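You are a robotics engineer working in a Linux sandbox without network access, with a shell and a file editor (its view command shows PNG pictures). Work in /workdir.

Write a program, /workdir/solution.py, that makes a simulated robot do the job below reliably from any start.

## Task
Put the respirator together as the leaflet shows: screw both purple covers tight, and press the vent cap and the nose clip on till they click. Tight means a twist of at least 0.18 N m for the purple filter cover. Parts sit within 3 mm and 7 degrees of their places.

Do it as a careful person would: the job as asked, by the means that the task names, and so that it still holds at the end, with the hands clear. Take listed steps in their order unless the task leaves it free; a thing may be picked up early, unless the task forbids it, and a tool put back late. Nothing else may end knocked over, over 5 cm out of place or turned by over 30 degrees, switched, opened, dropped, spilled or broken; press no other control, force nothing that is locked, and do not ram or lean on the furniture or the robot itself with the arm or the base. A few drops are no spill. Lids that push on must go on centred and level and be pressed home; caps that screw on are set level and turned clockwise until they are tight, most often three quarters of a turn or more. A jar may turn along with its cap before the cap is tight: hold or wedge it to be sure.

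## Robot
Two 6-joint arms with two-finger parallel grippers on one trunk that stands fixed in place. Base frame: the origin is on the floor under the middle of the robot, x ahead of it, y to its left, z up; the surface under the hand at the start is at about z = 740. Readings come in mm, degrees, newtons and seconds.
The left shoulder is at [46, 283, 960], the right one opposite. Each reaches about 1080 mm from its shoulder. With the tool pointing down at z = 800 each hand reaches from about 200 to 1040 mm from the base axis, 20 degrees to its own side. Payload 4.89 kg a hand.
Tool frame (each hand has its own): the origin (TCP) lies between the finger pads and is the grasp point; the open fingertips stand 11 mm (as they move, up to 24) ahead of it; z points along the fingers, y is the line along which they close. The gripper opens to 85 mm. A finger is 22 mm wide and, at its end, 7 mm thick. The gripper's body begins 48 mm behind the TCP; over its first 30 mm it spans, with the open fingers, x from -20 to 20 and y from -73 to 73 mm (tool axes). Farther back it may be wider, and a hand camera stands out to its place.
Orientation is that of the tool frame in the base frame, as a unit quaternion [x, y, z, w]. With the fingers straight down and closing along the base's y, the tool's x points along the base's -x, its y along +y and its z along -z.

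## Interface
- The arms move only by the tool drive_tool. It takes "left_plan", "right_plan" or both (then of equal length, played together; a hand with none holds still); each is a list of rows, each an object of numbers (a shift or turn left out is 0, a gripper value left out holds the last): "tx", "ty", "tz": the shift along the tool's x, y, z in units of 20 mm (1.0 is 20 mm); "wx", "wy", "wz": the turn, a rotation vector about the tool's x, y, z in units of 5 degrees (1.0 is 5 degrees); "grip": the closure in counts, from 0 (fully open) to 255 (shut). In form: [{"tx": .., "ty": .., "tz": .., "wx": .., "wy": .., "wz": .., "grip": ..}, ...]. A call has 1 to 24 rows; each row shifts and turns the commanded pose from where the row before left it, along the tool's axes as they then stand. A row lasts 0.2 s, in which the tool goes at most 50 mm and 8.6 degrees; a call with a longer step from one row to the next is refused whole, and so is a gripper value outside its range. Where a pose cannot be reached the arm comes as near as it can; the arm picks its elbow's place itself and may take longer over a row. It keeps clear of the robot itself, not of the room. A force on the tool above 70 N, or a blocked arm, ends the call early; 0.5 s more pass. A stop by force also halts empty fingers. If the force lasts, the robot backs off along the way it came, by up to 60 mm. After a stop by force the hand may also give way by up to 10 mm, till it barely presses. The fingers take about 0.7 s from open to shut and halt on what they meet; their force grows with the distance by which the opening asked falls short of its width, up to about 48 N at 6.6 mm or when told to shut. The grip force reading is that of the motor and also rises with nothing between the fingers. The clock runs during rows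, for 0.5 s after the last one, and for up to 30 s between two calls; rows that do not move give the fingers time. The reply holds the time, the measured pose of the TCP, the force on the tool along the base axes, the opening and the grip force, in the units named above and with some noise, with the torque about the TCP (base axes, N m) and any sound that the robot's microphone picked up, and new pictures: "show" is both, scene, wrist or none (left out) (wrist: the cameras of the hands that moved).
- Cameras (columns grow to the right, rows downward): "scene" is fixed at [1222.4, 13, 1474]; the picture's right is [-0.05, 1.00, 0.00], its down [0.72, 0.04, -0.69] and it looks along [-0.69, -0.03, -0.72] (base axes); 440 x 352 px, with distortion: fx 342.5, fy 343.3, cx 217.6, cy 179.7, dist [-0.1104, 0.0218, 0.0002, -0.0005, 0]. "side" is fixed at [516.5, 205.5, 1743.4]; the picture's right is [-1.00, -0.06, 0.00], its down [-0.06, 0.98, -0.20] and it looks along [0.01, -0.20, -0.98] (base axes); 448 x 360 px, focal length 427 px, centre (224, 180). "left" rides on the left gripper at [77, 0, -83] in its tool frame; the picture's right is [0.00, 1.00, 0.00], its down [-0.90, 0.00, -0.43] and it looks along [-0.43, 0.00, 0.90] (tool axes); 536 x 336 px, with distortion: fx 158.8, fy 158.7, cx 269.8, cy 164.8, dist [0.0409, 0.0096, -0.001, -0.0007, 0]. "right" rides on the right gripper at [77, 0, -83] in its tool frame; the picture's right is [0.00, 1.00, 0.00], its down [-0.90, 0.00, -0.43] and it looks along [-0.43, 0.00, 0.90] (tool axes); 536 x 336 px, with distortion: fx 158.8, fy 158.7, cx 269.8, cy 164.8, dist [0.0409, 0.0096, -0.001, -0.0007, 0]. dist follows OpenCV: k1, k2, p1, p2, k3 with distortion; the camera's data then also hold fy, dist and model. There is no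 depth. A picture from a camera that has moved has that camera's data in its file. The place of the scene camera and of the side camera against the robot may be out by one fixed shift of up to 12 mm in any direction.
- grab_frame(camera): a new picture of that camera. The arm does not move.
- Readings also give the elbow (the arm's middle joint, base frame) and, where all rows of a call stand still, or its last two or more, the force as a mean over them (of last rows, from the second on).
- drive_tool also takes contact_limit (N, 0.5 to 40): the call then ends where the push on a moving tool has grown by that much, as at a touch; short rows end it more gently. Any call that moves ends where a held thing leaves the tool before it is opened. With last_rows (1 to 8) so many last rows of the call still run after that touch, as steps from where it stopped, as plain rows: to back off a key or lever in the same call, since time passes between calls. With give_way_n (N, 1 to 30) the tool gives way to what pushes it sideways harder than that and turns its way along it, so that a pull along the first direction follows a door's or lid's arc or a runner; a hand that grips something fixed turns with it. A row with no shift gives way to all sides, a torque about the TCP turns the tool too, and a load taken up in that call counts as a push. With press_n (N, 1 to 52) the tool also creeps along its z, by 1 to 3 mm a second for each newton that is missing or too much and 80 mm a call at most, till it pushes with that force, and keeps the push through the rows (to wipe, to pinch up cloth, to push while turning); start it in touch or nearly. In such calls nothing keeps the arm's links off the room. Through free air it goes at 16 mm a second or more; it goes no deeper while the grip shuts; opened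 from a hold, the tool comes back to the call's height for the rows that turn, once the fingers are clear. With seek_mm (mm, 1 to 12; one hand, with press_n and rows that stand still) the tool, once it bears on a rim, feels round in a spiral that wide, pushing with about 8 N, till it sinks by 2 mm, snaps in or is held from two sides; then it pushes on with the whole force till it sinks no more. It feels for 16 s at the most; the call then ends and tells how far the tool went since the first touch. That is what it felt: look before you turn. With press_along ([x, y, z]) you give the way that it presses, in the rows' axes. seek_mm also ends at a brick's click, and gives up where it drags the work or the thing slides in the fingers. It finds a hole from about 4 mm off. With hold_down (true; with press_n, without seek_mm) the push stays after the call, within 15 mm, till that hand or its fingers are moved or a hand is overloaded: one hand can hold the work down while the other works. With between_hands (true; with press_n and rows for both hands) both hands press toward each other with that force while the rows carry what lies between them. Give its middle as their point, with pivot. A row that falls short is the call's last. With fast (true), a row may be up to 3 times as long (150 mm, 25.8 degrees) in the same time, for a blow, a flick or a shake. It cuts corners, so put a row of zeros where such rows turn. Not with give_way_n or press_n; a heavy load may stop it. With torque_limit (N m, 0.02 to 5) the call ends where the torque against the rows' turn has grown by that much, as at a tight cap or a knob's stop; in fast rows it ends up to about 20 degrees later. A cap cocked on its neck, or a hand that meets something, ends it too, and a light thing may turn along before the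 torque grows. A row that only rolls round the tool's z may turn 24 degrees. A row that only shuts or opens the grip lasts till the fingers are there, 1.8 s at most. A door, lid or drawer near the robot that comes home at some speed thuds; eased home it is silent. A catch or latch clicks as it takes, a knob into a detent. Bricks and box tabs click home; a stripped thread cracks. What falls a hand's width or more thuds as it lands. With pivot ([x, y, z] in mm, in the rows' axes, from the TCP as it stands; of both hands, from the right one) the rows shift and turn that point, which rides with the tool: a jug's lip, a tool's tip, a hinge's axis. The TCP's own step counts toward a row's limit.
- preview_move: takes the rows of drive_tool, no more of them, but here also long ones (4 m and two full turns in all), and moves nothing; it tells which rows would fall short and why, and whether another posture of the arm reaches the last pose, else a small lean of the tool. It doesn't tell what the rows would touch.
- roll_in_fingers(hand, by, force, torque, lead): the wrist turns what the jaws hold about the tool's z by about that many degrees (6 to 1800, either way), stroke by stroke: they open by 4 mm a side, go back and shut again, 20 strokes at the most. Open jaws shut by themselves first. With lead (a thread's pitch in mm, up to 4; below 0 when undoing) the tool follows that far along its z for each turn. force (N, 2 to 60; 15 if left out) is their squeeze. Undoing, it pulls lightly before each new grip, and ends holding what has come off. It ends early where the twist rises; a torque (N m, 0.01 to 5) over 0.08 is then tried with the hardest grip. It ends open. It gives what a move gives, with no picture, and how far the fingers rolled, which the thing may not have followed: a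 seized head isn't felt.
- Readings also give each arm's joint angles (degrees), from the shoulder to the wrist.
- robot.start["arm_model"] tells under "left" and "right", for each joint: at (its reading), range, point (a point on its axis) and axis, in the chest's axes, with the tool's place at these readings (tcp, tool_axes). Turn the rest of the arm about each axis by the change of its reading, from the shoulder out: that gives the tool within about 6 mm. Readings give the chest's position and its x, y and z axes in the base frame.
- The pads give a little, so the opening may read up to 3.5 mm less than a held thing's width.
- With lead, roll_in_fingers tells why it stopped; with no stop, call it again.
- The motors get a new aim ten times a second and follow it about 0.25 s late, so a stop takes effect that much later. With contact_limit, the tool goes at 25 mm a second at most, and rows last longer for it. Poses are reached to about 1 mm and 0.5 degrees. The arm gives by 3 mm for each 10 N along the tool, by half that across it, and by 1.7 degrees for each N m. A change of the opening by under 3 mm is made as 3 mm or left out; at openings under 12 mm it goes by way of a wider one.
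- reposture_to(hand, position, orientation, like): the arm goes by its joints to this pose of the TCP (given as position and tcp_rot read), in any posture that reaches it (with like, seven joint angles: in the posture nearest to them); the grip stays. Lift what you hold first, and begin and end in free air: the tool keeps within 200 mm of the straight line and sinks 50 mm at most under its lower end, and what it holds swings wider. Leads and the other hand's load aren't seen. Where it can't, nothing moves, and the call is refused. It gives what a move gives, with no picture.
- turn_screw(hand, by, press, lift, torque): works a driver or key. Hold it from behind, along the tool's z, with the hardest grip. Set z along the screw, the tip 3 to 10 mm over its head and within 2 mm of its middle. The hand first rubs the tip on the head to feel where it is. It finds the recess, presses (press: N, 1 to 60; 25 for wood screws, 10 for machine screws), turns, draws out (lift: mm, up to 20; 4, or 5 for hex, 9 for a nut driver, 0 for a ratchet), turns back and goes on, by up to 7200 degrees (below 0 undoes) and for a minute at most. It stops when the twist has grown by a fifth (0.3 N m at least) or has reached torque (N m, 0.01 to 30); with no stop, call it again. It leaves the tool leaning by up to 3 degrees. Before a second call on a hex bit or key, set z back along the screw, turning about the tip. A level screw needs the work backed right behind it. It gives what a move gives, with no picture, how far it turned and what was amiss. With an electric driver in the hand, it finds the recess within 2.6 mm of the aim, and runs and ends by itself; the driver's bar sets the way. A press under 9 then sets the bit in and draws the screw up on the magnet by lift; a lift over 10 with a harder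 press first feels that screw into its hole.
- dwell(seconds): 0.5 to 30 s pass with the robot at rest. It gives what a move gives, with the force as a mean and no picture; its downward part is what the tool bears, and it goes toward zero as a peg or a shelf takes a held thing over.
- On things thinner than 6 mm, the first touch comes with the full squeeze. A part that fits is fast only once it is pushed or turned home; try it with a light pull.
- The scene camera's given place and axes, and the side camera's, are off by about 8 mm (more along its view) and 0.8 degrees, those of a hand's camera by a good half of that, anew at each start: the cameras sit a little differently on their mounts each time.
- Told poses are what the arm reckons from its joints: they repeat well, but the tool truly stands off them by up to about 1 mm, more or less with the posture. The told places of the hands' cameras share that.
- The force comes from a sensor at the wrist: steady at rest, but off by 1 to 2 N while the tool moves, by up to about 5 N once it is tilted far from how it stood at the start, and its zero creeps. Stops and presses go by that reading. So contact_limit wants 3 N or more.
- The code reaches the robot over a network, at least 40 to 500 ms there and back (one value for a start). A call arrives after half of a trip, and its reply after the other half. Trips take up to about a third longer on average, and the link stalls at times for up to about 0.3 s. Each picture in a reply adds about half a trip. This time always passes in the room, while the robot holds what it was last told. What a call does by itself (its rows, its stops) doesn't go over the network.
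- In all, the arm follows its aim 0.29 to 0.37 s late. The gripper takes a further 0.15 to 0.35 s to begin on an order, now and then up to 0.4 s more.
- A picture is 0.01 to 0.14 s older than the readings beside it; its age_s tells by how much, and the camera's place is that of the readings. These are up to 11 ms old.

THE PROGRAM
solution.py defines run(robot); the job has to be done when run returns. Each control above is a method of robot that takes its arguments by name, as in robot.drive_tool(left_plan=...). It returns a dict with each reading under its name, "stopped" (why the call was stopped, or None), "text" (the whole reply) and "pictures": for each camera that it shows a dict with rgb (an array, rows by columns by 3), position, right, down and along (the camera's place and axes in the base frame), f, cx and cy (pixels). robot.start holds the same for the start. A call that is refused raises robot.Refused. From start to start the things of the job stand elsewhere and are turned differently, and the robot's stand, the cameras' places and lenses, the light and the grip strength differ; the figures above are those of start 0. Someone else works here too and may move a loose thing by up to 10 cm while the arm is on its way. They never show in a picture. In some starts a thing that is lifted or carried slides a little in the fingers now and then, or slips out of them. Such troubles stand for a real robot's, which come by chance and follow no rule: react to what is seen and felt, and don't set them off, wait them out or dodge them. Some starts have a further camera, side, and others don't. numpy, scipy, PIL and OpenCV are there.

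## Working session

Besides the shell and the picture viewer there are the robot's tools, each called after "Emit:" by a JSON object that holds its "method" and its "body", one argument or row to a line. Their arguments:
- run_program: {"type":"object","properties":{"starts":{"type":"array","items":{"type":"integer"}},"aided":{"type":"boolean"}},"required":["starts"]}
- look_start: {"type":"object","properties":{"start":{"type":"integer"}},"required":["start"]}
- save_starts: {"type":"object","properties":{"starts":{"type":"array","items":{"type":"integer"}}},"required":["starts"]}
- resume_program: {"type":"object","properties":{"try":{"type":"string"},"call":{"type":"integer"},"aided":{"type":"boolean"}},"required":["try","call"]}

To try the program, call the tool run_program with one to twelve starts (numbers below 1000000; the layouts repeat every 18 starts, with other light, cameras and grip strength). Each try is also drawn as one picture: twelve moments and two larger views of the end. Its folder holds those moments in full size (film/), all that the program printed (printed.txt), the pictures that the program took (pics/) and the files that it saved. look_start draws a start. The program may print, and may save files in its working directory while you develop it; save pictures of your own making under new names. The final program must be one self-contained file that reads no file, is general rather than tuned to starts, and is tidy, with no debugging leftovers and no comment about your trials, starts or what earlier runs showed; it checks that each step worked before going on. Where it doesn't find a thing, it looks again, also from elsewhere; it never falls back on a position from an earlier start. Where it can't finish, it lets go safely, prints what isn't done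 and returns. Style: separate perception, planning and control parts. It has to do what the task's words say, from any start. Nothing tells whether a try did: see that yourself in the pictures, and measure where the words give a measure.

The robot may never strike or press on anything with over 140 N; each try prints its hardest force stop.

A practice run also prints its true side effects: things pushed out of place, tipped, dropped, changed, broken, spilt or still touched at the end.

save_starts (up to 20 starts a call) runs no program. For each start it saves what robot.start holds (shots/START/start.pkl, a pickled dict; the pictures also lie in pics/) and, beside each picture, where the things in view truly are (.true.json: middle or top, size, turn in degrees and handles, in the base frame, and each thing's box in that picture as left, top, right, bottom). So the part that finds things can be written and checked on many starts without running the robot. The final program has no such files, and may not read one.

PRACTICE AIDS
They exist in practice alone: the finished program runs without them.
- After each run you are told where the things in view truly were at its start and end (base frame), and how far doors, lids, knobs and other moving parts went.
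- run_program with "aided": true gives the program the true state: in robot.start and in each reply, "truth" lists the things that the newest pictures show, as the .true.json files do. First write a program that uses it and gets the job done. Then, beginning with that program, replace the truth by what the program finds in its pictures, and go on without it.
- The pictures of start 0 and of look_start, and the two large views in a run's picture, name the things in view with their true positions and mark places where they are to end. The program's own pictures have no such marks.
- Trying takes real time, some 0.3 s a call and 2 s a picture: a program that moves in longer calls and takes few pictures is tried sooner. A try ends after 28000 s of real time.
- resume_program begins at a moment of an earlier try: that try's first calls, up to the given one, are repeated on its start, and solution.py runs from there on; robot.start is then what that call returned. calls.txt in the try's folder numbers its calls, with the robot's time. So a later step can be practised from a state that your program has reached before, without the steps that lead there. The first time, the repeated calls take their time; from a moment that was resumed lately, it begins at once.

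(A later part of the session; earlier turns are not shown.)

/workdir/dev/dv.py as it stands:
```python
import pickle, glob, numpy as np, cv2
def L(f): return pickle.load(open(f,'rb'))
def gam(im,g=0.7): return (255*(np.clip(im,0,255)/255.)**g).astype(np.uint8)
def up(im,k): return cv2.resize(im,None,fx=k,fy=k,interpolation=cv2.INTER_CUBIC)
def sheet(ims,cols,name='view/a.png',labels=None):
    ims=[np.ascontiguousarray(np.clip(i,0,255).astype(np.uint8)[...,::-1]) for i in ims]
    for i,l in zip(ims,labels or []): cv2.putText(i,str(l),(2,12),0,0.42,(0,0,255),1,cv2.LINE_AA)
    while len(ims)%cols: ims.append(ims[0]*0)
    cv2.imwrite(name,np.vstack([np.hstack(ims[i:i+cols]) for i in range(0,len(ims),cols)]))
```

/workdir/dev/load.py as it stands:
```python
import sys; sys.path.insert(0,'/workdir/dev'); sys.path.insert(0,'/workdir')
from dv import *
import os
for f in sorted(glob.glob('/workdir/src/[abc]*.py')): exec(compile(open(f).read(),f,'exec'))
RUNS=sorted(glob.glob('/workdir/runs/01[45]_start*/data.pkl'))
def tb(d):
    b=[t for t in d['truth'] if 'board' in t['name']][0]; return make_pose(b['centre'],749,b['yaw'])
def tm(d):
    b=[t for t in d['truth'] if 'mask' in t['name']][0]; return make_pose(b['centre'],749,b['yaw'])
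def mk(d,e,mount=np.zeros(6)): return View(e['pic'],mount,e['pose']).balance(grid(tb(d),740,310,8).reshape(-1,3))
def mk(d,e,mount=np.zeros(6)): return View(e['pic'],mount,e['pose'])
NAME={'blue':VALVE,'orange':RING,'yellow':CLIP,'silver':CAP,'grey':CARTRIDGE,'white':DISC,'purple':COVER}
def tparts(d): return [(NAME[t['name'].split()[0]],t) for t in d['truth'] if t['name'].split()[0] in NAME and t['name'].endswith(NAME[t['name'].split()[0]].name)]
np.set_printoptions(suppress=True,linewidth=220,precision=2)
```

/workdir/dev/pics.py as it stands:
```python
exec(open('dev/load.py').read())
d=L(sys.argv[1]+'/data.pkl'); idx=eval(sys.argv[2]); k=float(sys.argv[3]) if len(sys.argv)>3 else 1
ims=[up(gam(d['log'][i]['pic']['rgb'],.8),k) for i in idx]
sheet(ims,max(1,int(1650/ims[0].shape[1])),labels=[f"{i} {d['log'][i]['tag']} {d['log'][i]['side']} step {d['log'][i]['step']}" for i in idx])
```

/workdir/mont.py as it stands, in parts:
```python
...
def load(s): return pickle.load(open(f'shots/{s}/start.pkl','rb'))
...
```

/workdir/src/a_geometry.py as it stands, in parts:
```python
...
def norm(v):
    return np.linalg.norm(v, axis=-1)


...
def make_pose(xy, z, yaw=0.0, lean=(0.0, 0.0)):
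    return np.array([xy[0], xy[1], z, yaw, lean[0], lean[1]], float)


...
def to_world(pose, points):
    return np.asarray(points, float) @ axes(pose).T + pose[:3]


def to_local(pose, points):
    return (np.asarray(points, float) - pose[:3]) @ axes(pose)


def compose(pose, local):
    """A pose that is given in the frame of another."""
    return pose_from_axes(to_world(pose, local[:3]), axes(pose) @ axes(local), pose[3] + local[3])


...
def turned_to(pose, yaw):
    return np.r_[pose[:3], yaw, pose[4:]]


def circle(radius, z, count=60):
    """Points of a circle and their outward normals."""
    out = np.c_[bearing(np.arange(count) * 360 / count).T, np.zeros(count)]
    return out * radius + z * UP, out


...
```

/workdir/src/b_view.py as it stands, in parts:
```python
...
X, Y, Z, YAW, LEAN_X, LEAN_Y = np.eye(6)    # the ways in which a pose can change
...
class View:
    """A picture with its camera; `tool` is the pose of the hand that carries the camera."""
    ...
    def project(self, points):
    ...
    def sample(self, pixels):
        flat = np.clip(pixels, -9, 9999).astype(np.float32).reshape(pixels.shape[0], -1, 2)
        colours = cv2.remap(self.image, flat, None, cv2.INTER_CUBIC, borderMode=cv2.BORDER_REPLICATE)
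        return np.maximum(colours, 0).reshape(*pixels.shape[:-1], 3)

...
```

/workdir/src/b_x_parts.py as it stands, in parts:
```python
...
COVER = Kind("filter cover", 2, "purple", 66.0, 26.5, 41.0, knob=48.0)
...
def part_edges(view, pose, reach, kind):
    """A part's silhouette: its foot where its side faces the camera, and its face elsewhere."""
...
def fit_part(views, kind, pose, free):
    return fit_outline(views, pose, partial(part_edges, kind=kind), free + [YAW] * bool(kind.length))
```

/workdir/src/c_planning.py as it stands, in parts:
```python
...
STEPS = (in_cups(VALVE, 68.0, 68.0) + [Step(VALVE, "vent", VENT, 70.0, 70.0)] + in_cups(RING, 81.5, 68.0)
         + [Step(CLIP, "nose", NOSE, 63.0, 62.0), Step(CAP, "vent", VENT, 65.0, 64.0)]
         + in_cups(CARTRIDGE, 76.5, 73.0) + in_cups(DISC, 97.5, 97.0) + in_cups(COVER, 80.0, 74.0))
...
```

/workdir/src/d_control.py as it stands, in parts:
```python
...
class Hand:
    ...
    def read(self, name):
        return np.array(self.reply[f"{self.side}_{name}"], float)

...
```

Emit:
{"method": "run_program", "body": {
  "starts": [0],
  "aided": true
}}

```text
start 0: the program ran to its end; ended at 1000 s after 537 calls; force stops 0; side effects: none; picture: runs/017_start0/film.png
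truly, at the start (base frame, mm): respirator mask middle [643.0, -133.0, 789.0], turned 138.0 degrees; blue valve disc middle [897.0, 109.0, 754.0], turned 109.0 degrees; blue valve disc middle [504.0, 35.0, 754.0], turned 28.0 degrees; blue valve disc middle [712.0, -4.0, 754.0], turned -107.0 degrees; orange sealing ring middle [649.0, 100.0, 759.0], turned -135.0 degrees; grey filter cartridge middle [806.0, 201.0, 762.0], turned -36.0 degrees; white filter disc middle [745.0, 139.0, 759.0], turned -135.0 degrees; orange sealing ring middle [437.0, -112.0, 759.0], turned -135.0 degrees; grey filter cartridge middle [340.0, -170.0, 762.0], turned 132.0 degrees; white filter disc middle [398.0, -207.0, 759.0], turned -135.0 degrees; purple filter cover middle [813.0, 6.0, 769.0], turned 67.0 degrees; purple filter cover middle [489.0, -278.0, 769.0], turned -147.0 degrees; silver vent cap middle [773.0, -73.0, 759.0], turned 140.0 degrees; yellow nose clip middle [426.0, -339.0, 755.0], turned 155.0 degrees; leaflet middle [770.0, -317.0, 873.0], turned -133.0 degrees; teal project board middle [610.0, -73.0, 748.0], turned -135.0 degrees
truly, at the end (base frame, mm): respirator mask middle [643.0, -133.0, 789.0], turned 138.0 degrees; blue valve disc middle [677.0, -94.0, 824.0], turned 102.0 degrees; blue valve disc middle [609.0, -102.0, 822.0], turned 29.0 degrees; blue valve disc middle [676.0, -164.0, 822.0], turned -113.0 degrees; orange sealing ring middle [677.0, -163.0, 819.0], turned -132.0 degrees; grey filter cartridge middle [609.0, -102.0, 835.0], turned -34.0 degrees; white filter disc middle [677.0, -163.0, 848.0], turned -142.0 degrees; orange sealing ring middle [608.0, -102.0, 819.0], turned -132.0 degrees; grey filter cartridge middle [678.0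, -163.0, 835.0], turned 134.0 degrees; white filter disc middle [609.0, -102.0, 848.0], turned -133.0 degrees; purple filter cover middle [609.0, -102.0, 843.0], turned 55.0 degrees; purple filter cover middle [677.0, -164.0, 843.0], turned -158.0 degrees; silver vent cap middle [678.0, -94.0, 824.0], turned 134.0 degrees; yellow nose clip middle [612.0, -167.0, 817.0], turned 138.0 degrees
truly, parts that move: brown kit box front wall turns from 90 (shut) to 0 (open) degrees: -0 at the start, -0 to -0 on the way, -0 at the end
.     0.2] hold [-0.3  0.  22.4  0.   0.   0. ] w=40.0 g=1.9
   rests [ 0.5 -0.1  0.3] [-0.4  0.6  0.7]
   tamp 6 [-0.4  0.  -0.3] False
[44] t=395 pick sealing ring left at [649.1 101.4 827.5 179.9   0.1   0.1] hold [-0.1  0.  22.1  0.   0.   0. ] w=42.1 g=1.3
   rests [0.3 0.1 0.2] [0.4 0.3 0.4]
   tamp 6 [ 0.3 -0.4 -1.2] False
[47] t=444 pick nose clip right at [ 424.8 -338.4  825.4  154.9   -0.1    0. ] hold [ 0.3 -0.  27.1  0.   0.   0. ] w=20.2 g=23.3
   rests [0.2 0.1 0.3] [0.  0.1 1.4]
   tamp 20 [1.3 0.4 0.7] False
     * 466.5 ['heard: snap'] 
   tamp 35 [ 0.6  0.2 -0.4] True
[50] t=492 pick vent cap right at [771.6 -72.5 831.4  99.8  -0.3  -0. ] hold [-0.4  0.  33.1  0.   0.   0. ] w=38.9 g=17.5
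   rests [0.3 0.1 3.4] [ 1.2  0.9 -1. ]
     * 511.1 ['heard: snap'] 
   tamp 20 [ 0.2  0.4 -0.9] True
[53] t=543 pick filter cartridge left at [805.3 201.  834.8 179.7   0.1  -0. ] hold [-0.  0. 36.  0.  0.  0.] w=51.8 g=18.4
   rests [ 0.2 -0.5  0. ] [ 0.1 -0.3  0.3]
   tamp 20 [ 0.5 -0.6 -3.5] False
[56] t=592 pick filter cartridge right at [ 339.  -170.8  834.3  180.1    0.    -0.1] hold [ 0.2  0.  35.4  0.   0.   0. ] w=51.5 g=18.2
   rests [ 0.5  0.  -1.1] [ 0.8  0.4 -1.7]
   tamp 20 [ 0.4  0.4 -2.9] False
[59] t=638 pick filter disc right at [ 396.6 -207.1  830.2  179.9   -0.    -0.3] hold [ 0.2  0.  23.7  0.   0.   0. ] w=46.1 g=19.0
   rests [-0.   0.4 -0.7] [-0.8  0.5  0.5]
   tamp 5 [-0.5  0.6 -0.3] False
[68] t=714 pick filter disc left at [744.5 140.6 830.5  40.   -0.    0.1] hold [-0.3 -0.  23.4  0.   0.   0. ] w=45.7 g=16.8
   rests [ 0.3 -0.1 -0.3] [ 0.  -0.1  1.2]
   tamp 5 [ 0.  -0.8 -1.2] False
  !pick: Failed the filter cover is not where it was
the filter cover is not where it was
[73] t=780 pick filter cover left at [813.7   5.6 831.7 210.1   0.1  -0.1] hold [ 0.2  0.  32.9  0.   0.   0. ] w=65.5 g=22.7
   rests [ 0.2 -0.  -0.2] [0.2 0.1 0.6]
     * 850.1 [] stopped in row 21 (left hand): the torque grew by the amount asked; the commanded pose is now the measured one
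   turned 737.0 -7.0 [-0.2  0.1  0.7]
   tamp 5 [ 0.1 -0.8 -0.9] False
[76] t=896 pick filter cover right at [ 488.7 -277.4  830.8  179.7    0.3    0.1] hold [-0.2  0.  32.   0.   0.   0. ] w=65.5 g=22.9
   rests [ 1.3 -0.3 -0.6] [ 3.1  1.1 -1.4]
     * 967.5 [] stopped in row 6 (right hand): the torque grew by the amount asked; the commanded pose is now the measured one
   turned 744.4 -8.799999999999955 [-0.1  0.2  0.5]
   tamp 5 [ 0.2  0.1 -1.1] False
cpu 48 pics 78
```

```bash
cd /workdir; head -22 runs/017_start0/printed.txt
```

```text
calibrated left [-2.6 -1.   7.4  0.2  0.1  0. ] mask [ 643.3 -131.8  749.   138.1    0.     0. ]
calibrated right [-2.  -0.2 -0.6 -0.6  0.   0.1] mask [ 642.1 -132.1  749.   138.2    0.     0. ]
stock cartridge:1.00 cover:1.00 cover:1.00 ring:1.00 disc:1.00 ring:0.99 disc:0.98 clip:0.98 disc:0.98 disc:0.98 disc:0.96 cap:0.91 cartridge:0.79 clip:0.50 clip:0.49 clip:0.47 clip:0.42 clip:0.40 clip:0.38 clip:0.37 clip:0.35 clip:0.34 clip:0.30 ring:0.30 clip:0.30 cartridge:0.29 ring:0.28 clip:0.27 cartridge:0.27 cartridge:0.25 clip:0.24 ring:0.23 cap:0.23 ring:0.22 clip:0.22
[30] t=182 pick valve disc left at [504.   35.7 824.7 180.1  -0.3  -0.3] hold [-0.1  0.  26.2  0.   0.   0. ] w=11.9 g=21.0
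   rests [-0.  -0.5  5.2] [-0.2 -0.4 -0.3]
   tamp 6 [ 0.4 -0.4 -1.2] False
[33] t=232 pick valve disc right at [710.8  -3.2 825.4 189.9   0.2   0.1] hold [ 0.1 -0.  26.8  0.   0.   0. ] w=11.9 g=19.4
   rests [ 0.3 -0.2 -1. ] [-0.6  0.2  0.5]
   tamp 6 [ 0.1  0.  -1.3] False
[36] t=282 pick valve disc left at [897.  109.  825.6 249.8  -0.1  -0.1] hold [ 0.   0.  26.7  0.   0.   0. ] w=12.2 g=18.6
   rests [ 0.3 -0.5 -1. ] [ 1.2 -0.6  1.4]
   tamp 6 [ 0.2 -0.5 -1.2] False
[39] t=335 pick sealing ring right at [ 435.8 -112.3  827.3  180.2   -0.     0.2] hold [-0.3  0.  22.4  0.   0.   0. ] w=40.0 g=1.9
   rests [ 0.5 -0.1  0.3] [-0.4  0.6  0.7]
   tamp 6 [-0.4  0.  -0.3] False
[44] t=395 pick sealing ring left at [649.1 101.4 827.5 179.9   0.1   0.1] hold [-0.1  0.  22.1  0.   0.   0. ] w=42.1 g=1.3
   rests [0.3 0.1 0.2] [0.4 0.3 0.4]
   tamp 6 [ 0.3 -0.4 -1.2] False
[47] t=444 pick nose clip right at [ 424.8 -338.4  825.4  154.9   -0.1    0. ] hold [ 0.3 -0.  27.1  0.   0.   0. ] w=20.2 g=23.3
   rests [0.2 0.1 0.3] [0.  0.1 1.4]
   tamp 20 [1.3 0.4 0.7] False
     * 466.5 ['heard: snap'] 
```

View /workdir/runs/017_start0/film.png

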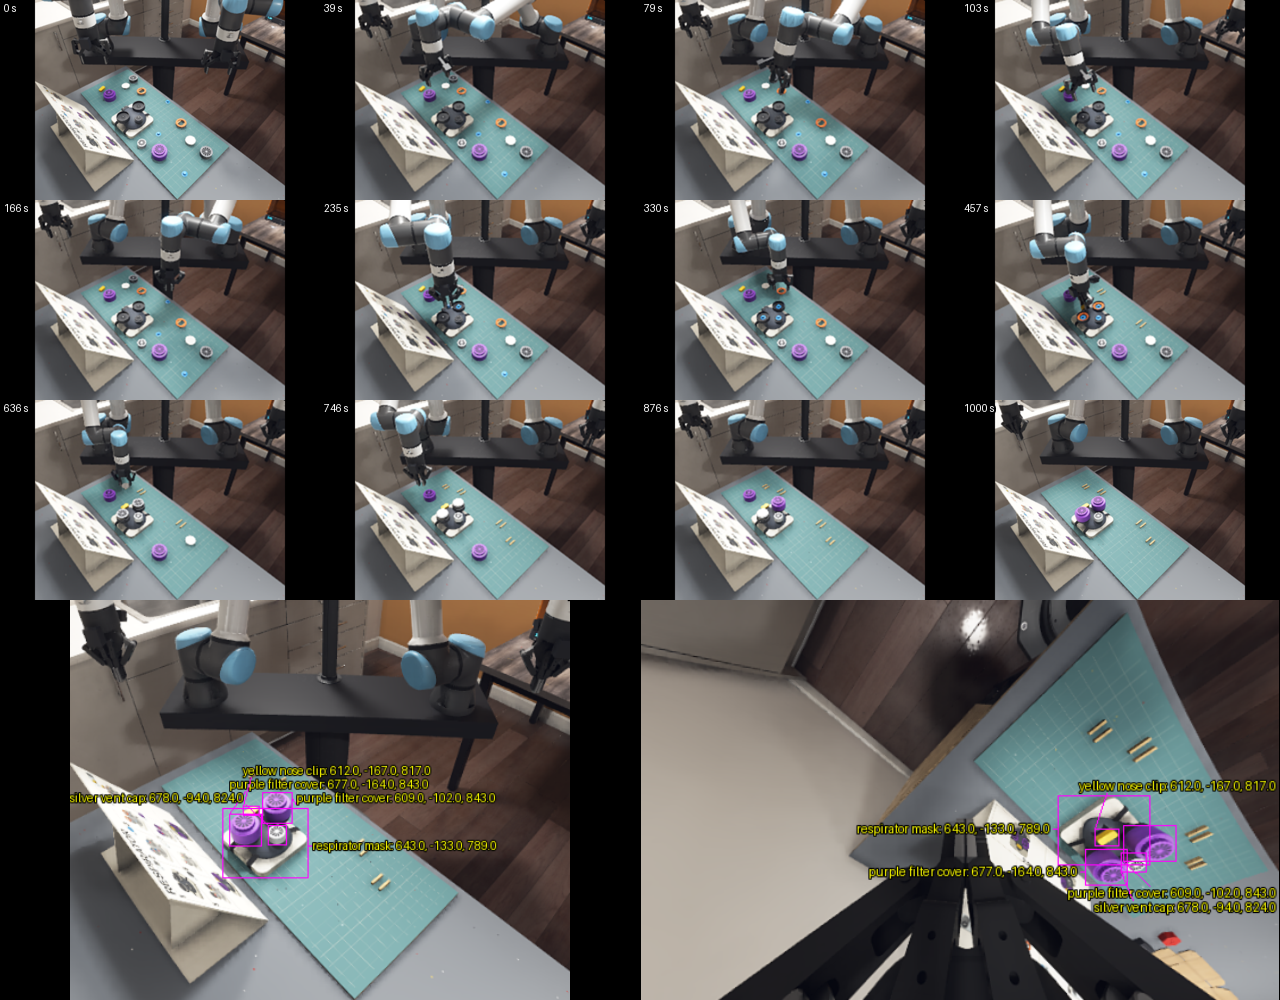

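```bash
cd /workdir; mkdir -p keep; cp -r src keep/src_017; python3 - <<'E'
exec(open('dev/load.py').read())
d=L('runs/017_start0/data.pkl')
print([(i,e['tag'],e['side'][0]) for i,e in enumerate(d['log']) if i>27])
E
python3 dev/pics.py runs/017_start0 "[30,39,40,41,42,59,60,68,69,70,73,76]"
```

```text
[(28, 'locate', 'l'), (29, 'pick', 'l'), (30, 'locate_mask', 'l'), (31, 'locate', 'r'), (32, 'pick', 'r'), (33, 'locate_mask', 'r'), (34, 'locate', 'l'), (35, 'pick', 'l'), (36, 'locate_mask', 'l'), (37, 'locate', 'r'), (38, 'pick', 'r'), (39, 'locate_mask', 'r'), (40, 'locate', 'r'), (41, 'locate', 'l'), (42, 'locate', 'l'), (43, 'pick', 'l'), (44, 'locate_mask', 'l'), (45, 'locate', 'r'), (46, 'pick', 'r'), (47, 'locate_mask', 'r'), (48, 'locate', 'r'), (49, 'pick', 'r'), (50, 'locate_mask', 'r'), (51, 'locate', 'l'), (52, 'pick', 'l'), (53, 'locate_mask', 'l'), (54, 'locate', 'r'), (55, 'pick', 'r'), (56, 'locate_mask', 'r'), (57, 'locate', 'r'), (58, 'pick', 'r'), (59, 'locate_mask', 'r'), (60, 'sweep', 'r'), (61, 'sweep', 'r'), (62, 'sweep', 'r'), (63, 'sweep', 'l'), (64, 'sweep', 'l'), (65, 'sweep', 'l'), (66, 'locate', 'l'), (67, 'pick', 'l'), (68, 'locate_mask', 'l'), (69, 'locate', 'r'), (70, 'pick', 'r'), (71, 'locate', 'l'), (72, 'pick', 'l'), (73, 'locate_mask', 'l'), (74, 'locate', 'r'), (75, 'pick', 'r'), (76, 'locate_mask', 'r'), (77, 'locate_mask', 'r')]
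```

View /workdir/view/a.png

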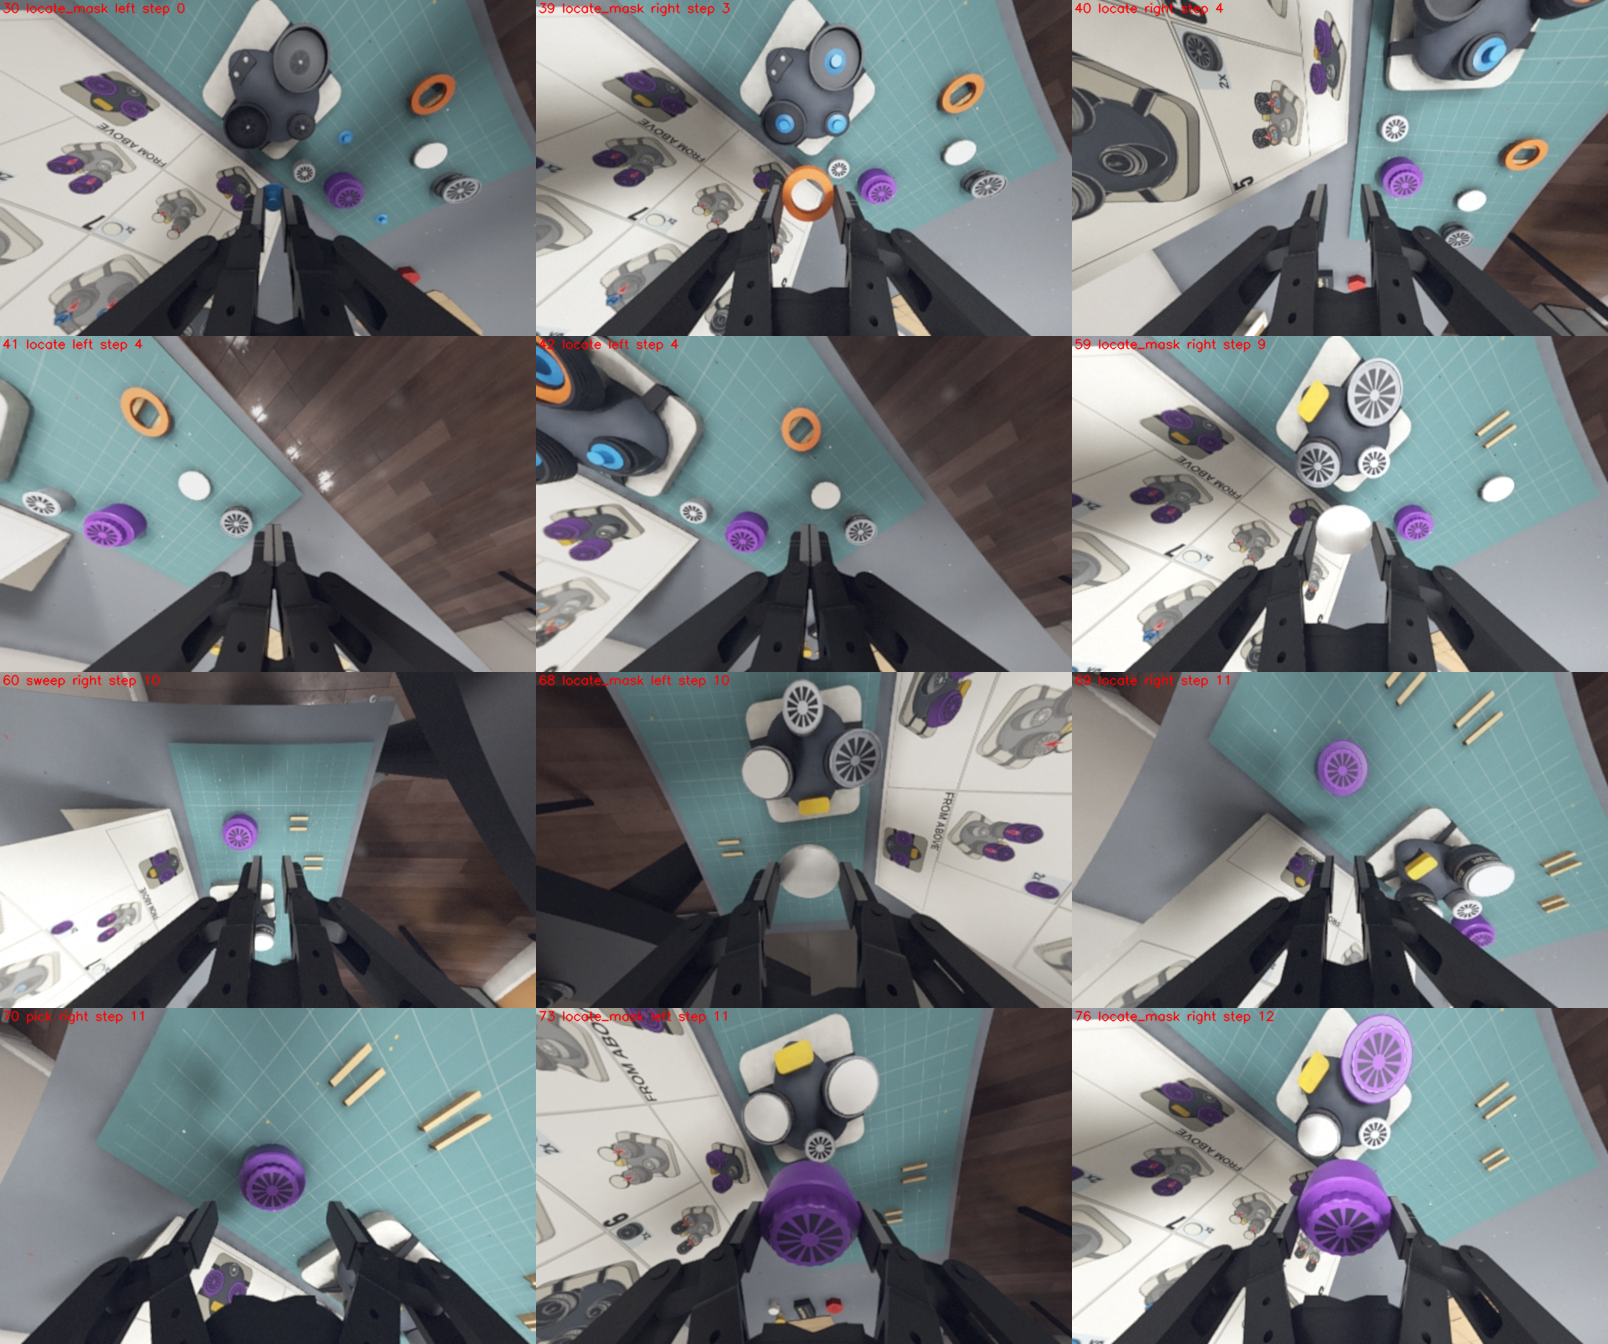

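```bash
cd /workdir; cat >> dev/load.py <<'E'
def vw(e): return View(e['pic'],e['mount'],e['pose'])
def tl(e): return tparts(dict(truth=e['truth']))
def draw(v,k,p,half=50,n=300,reach=2.0):
    c=v.project(to_world(p,[0,0,k.height/2])); s=n/(2*half); g=c+(np.dstack(np.meshgrid(np.arange(n),np.arange(n)))-n/2)/s
    im=np.ascontiguousarray(gam(v.sample(g),.6)); e=part_edges(v,p,reach,k); f=lambda a:tuple(((a-c)*s+n/2).round().astype(int).tolist())
    for a,w in zip(e.pixels,e.weight):
        if w>.2: cv2.circle(im,f(a),1,(255,0,0),-1)
    for a in v.project(to_world(p,e.points)): cv2.circle(im,f(a),1,(255,255,0),-1)
    return im
E
cat > dev/t_cov.py <<'E'
exec(open('dev/load.py').read())
d=L('runs/017_start0/data.pkl'); G=d['log']; ims=[]
for i in range(28,len(G)):
    if G[i]['tag']!='pick': continue
    k=STEPS[G[i]['step']].kind; vs=[vw(G[i-1]),vw(G[i])]; t=min([t for kk,t in tl(G[i]) if kk is k],key=lambda t:norm(np.array(t['centre'][:2])-G[i]['pose'][:2]))
    p0=make_pose(t['centre'],t['foot_top_z'][0],t['yaw']); a,qa=fit_part(vs[:1],k,p0,[X,Y]); b,qb=fit_part(vs[1:],k,p0,[X,Y]); c,qc=fit_part(vs,k,a,[X,Y,Z,LEAN_X,LEAN_Y])
    print(k.name,G[i]['side'],(a-p0)[:2],qa,'second-first along/across',to_local(turned_to(a,G[i]['pose'][3]),b[:3])[:2],qb,'free',(c-a),qc)
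    if k is COVER or len(ims)<0: ims+=[draw(vs[0],k,a,35,400),draw(vs[1],k,a,45,400)]
ims+=[draw(vw(G[i]),COVER,compose(G[i]['pose'],-G[i]['hold']),65,400) for i in(73,76)]
sheet(ims,4)
E
python3 dev/t_cov.py
```

```text
valve disc left [-0.27  0.78] [1.] second-first along/across [-0.25  0.32] [0.82] free [-0.03 -0.22  0.2   0.   -3.99 -0.47] [1.   0.78]
valve disc right [-1.59  1.27] [1.] second-first along/across [-0.69  0.55] [0.77] free [-0.05 -0.32  0.79  0.   -6.86 -0.75] [1.   0.77]
valve disc left [-0.38  0.33] [1.] second-first along/across [-0.42  0.22] [0.82] free [ 0.08 -0.09  0.3   0.   -0.92 -5.7 ] [1.   0.78]
sealing ring right [-1.21  0.76] [1.] second-first along/across [-0.63  0.75] [0.77] free [-0.2  -0.32  2.54  0.   -5.72 -0.34] [1.   0.85]
sealing ring left [-0.23  1.2 ] [1.] second-first along/across [-0.44  0.28] [0.92] free [-0.06 -0.19  1.31  0.   -3.25 -0.55] [1.   0.95]
nose clip right [-0.7   0.68] [1.] second-first along/across [-0.82  0.36] [0.95] free [-0.58  0.13  1.87  0.19 -4.99  2.91] [0.98 0.93]
vent cap right [-1.67  0.94] [1.] second-first along/across [0.26 0.41] [0.97] free [-0.66  0.11 -0.21  0.   -2.01  0.39] [1.   0.93]
filter cartridge left [-0.25  0.73] [1.] second-first along/across [-0.79  0.51] [0.82] free [ 1.99 -0.5  -0.13  0.    5.04 -0.73] [1.   0.98]
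filter cartridge right [-1.07 -0.31] [1.] second-first along/across [-1.94  0.21] [0.8] free [2.75 0.33 0.47 0.   6.85 1.2 ] [1.   0.93]
filter disc right [-1.04  0.23] [1.] second-first along/across [-0.7   0.56] [0.82] free [-0.14 -0.15  0.79  0.   -4.8  -0.39] [1.   0.93]
filter disc left [-0.44  1.69] [1.] second-first along/across [-0.13 -0.1 ] [0.87] free [0.17 0.1  1.06 0.   3.73 2.56] [1. 1.]
filter cover right [-0.49 -0.04] [0.88] second-first along/across [ 0.25 -0.12] [0.38] free [ 4.5   1.01 -1.17  0.   12.89  2.46] [0.97 0.57]
filter cover left [ 0.89 -0.09] [0.93] second-first along/across [ 0.39 -0.51] [0.52] free [-1.81  0.82  1.32  0.   -4.66  1.81] [0.93 0.58]
filter cover right [-0.35  0.08] [0.83] second-first along/across [-0.33 -0.53] [0.35] free [ 4.03  0.77 -1.05  0.   11.69  1.66] [0.98 0.52]
```

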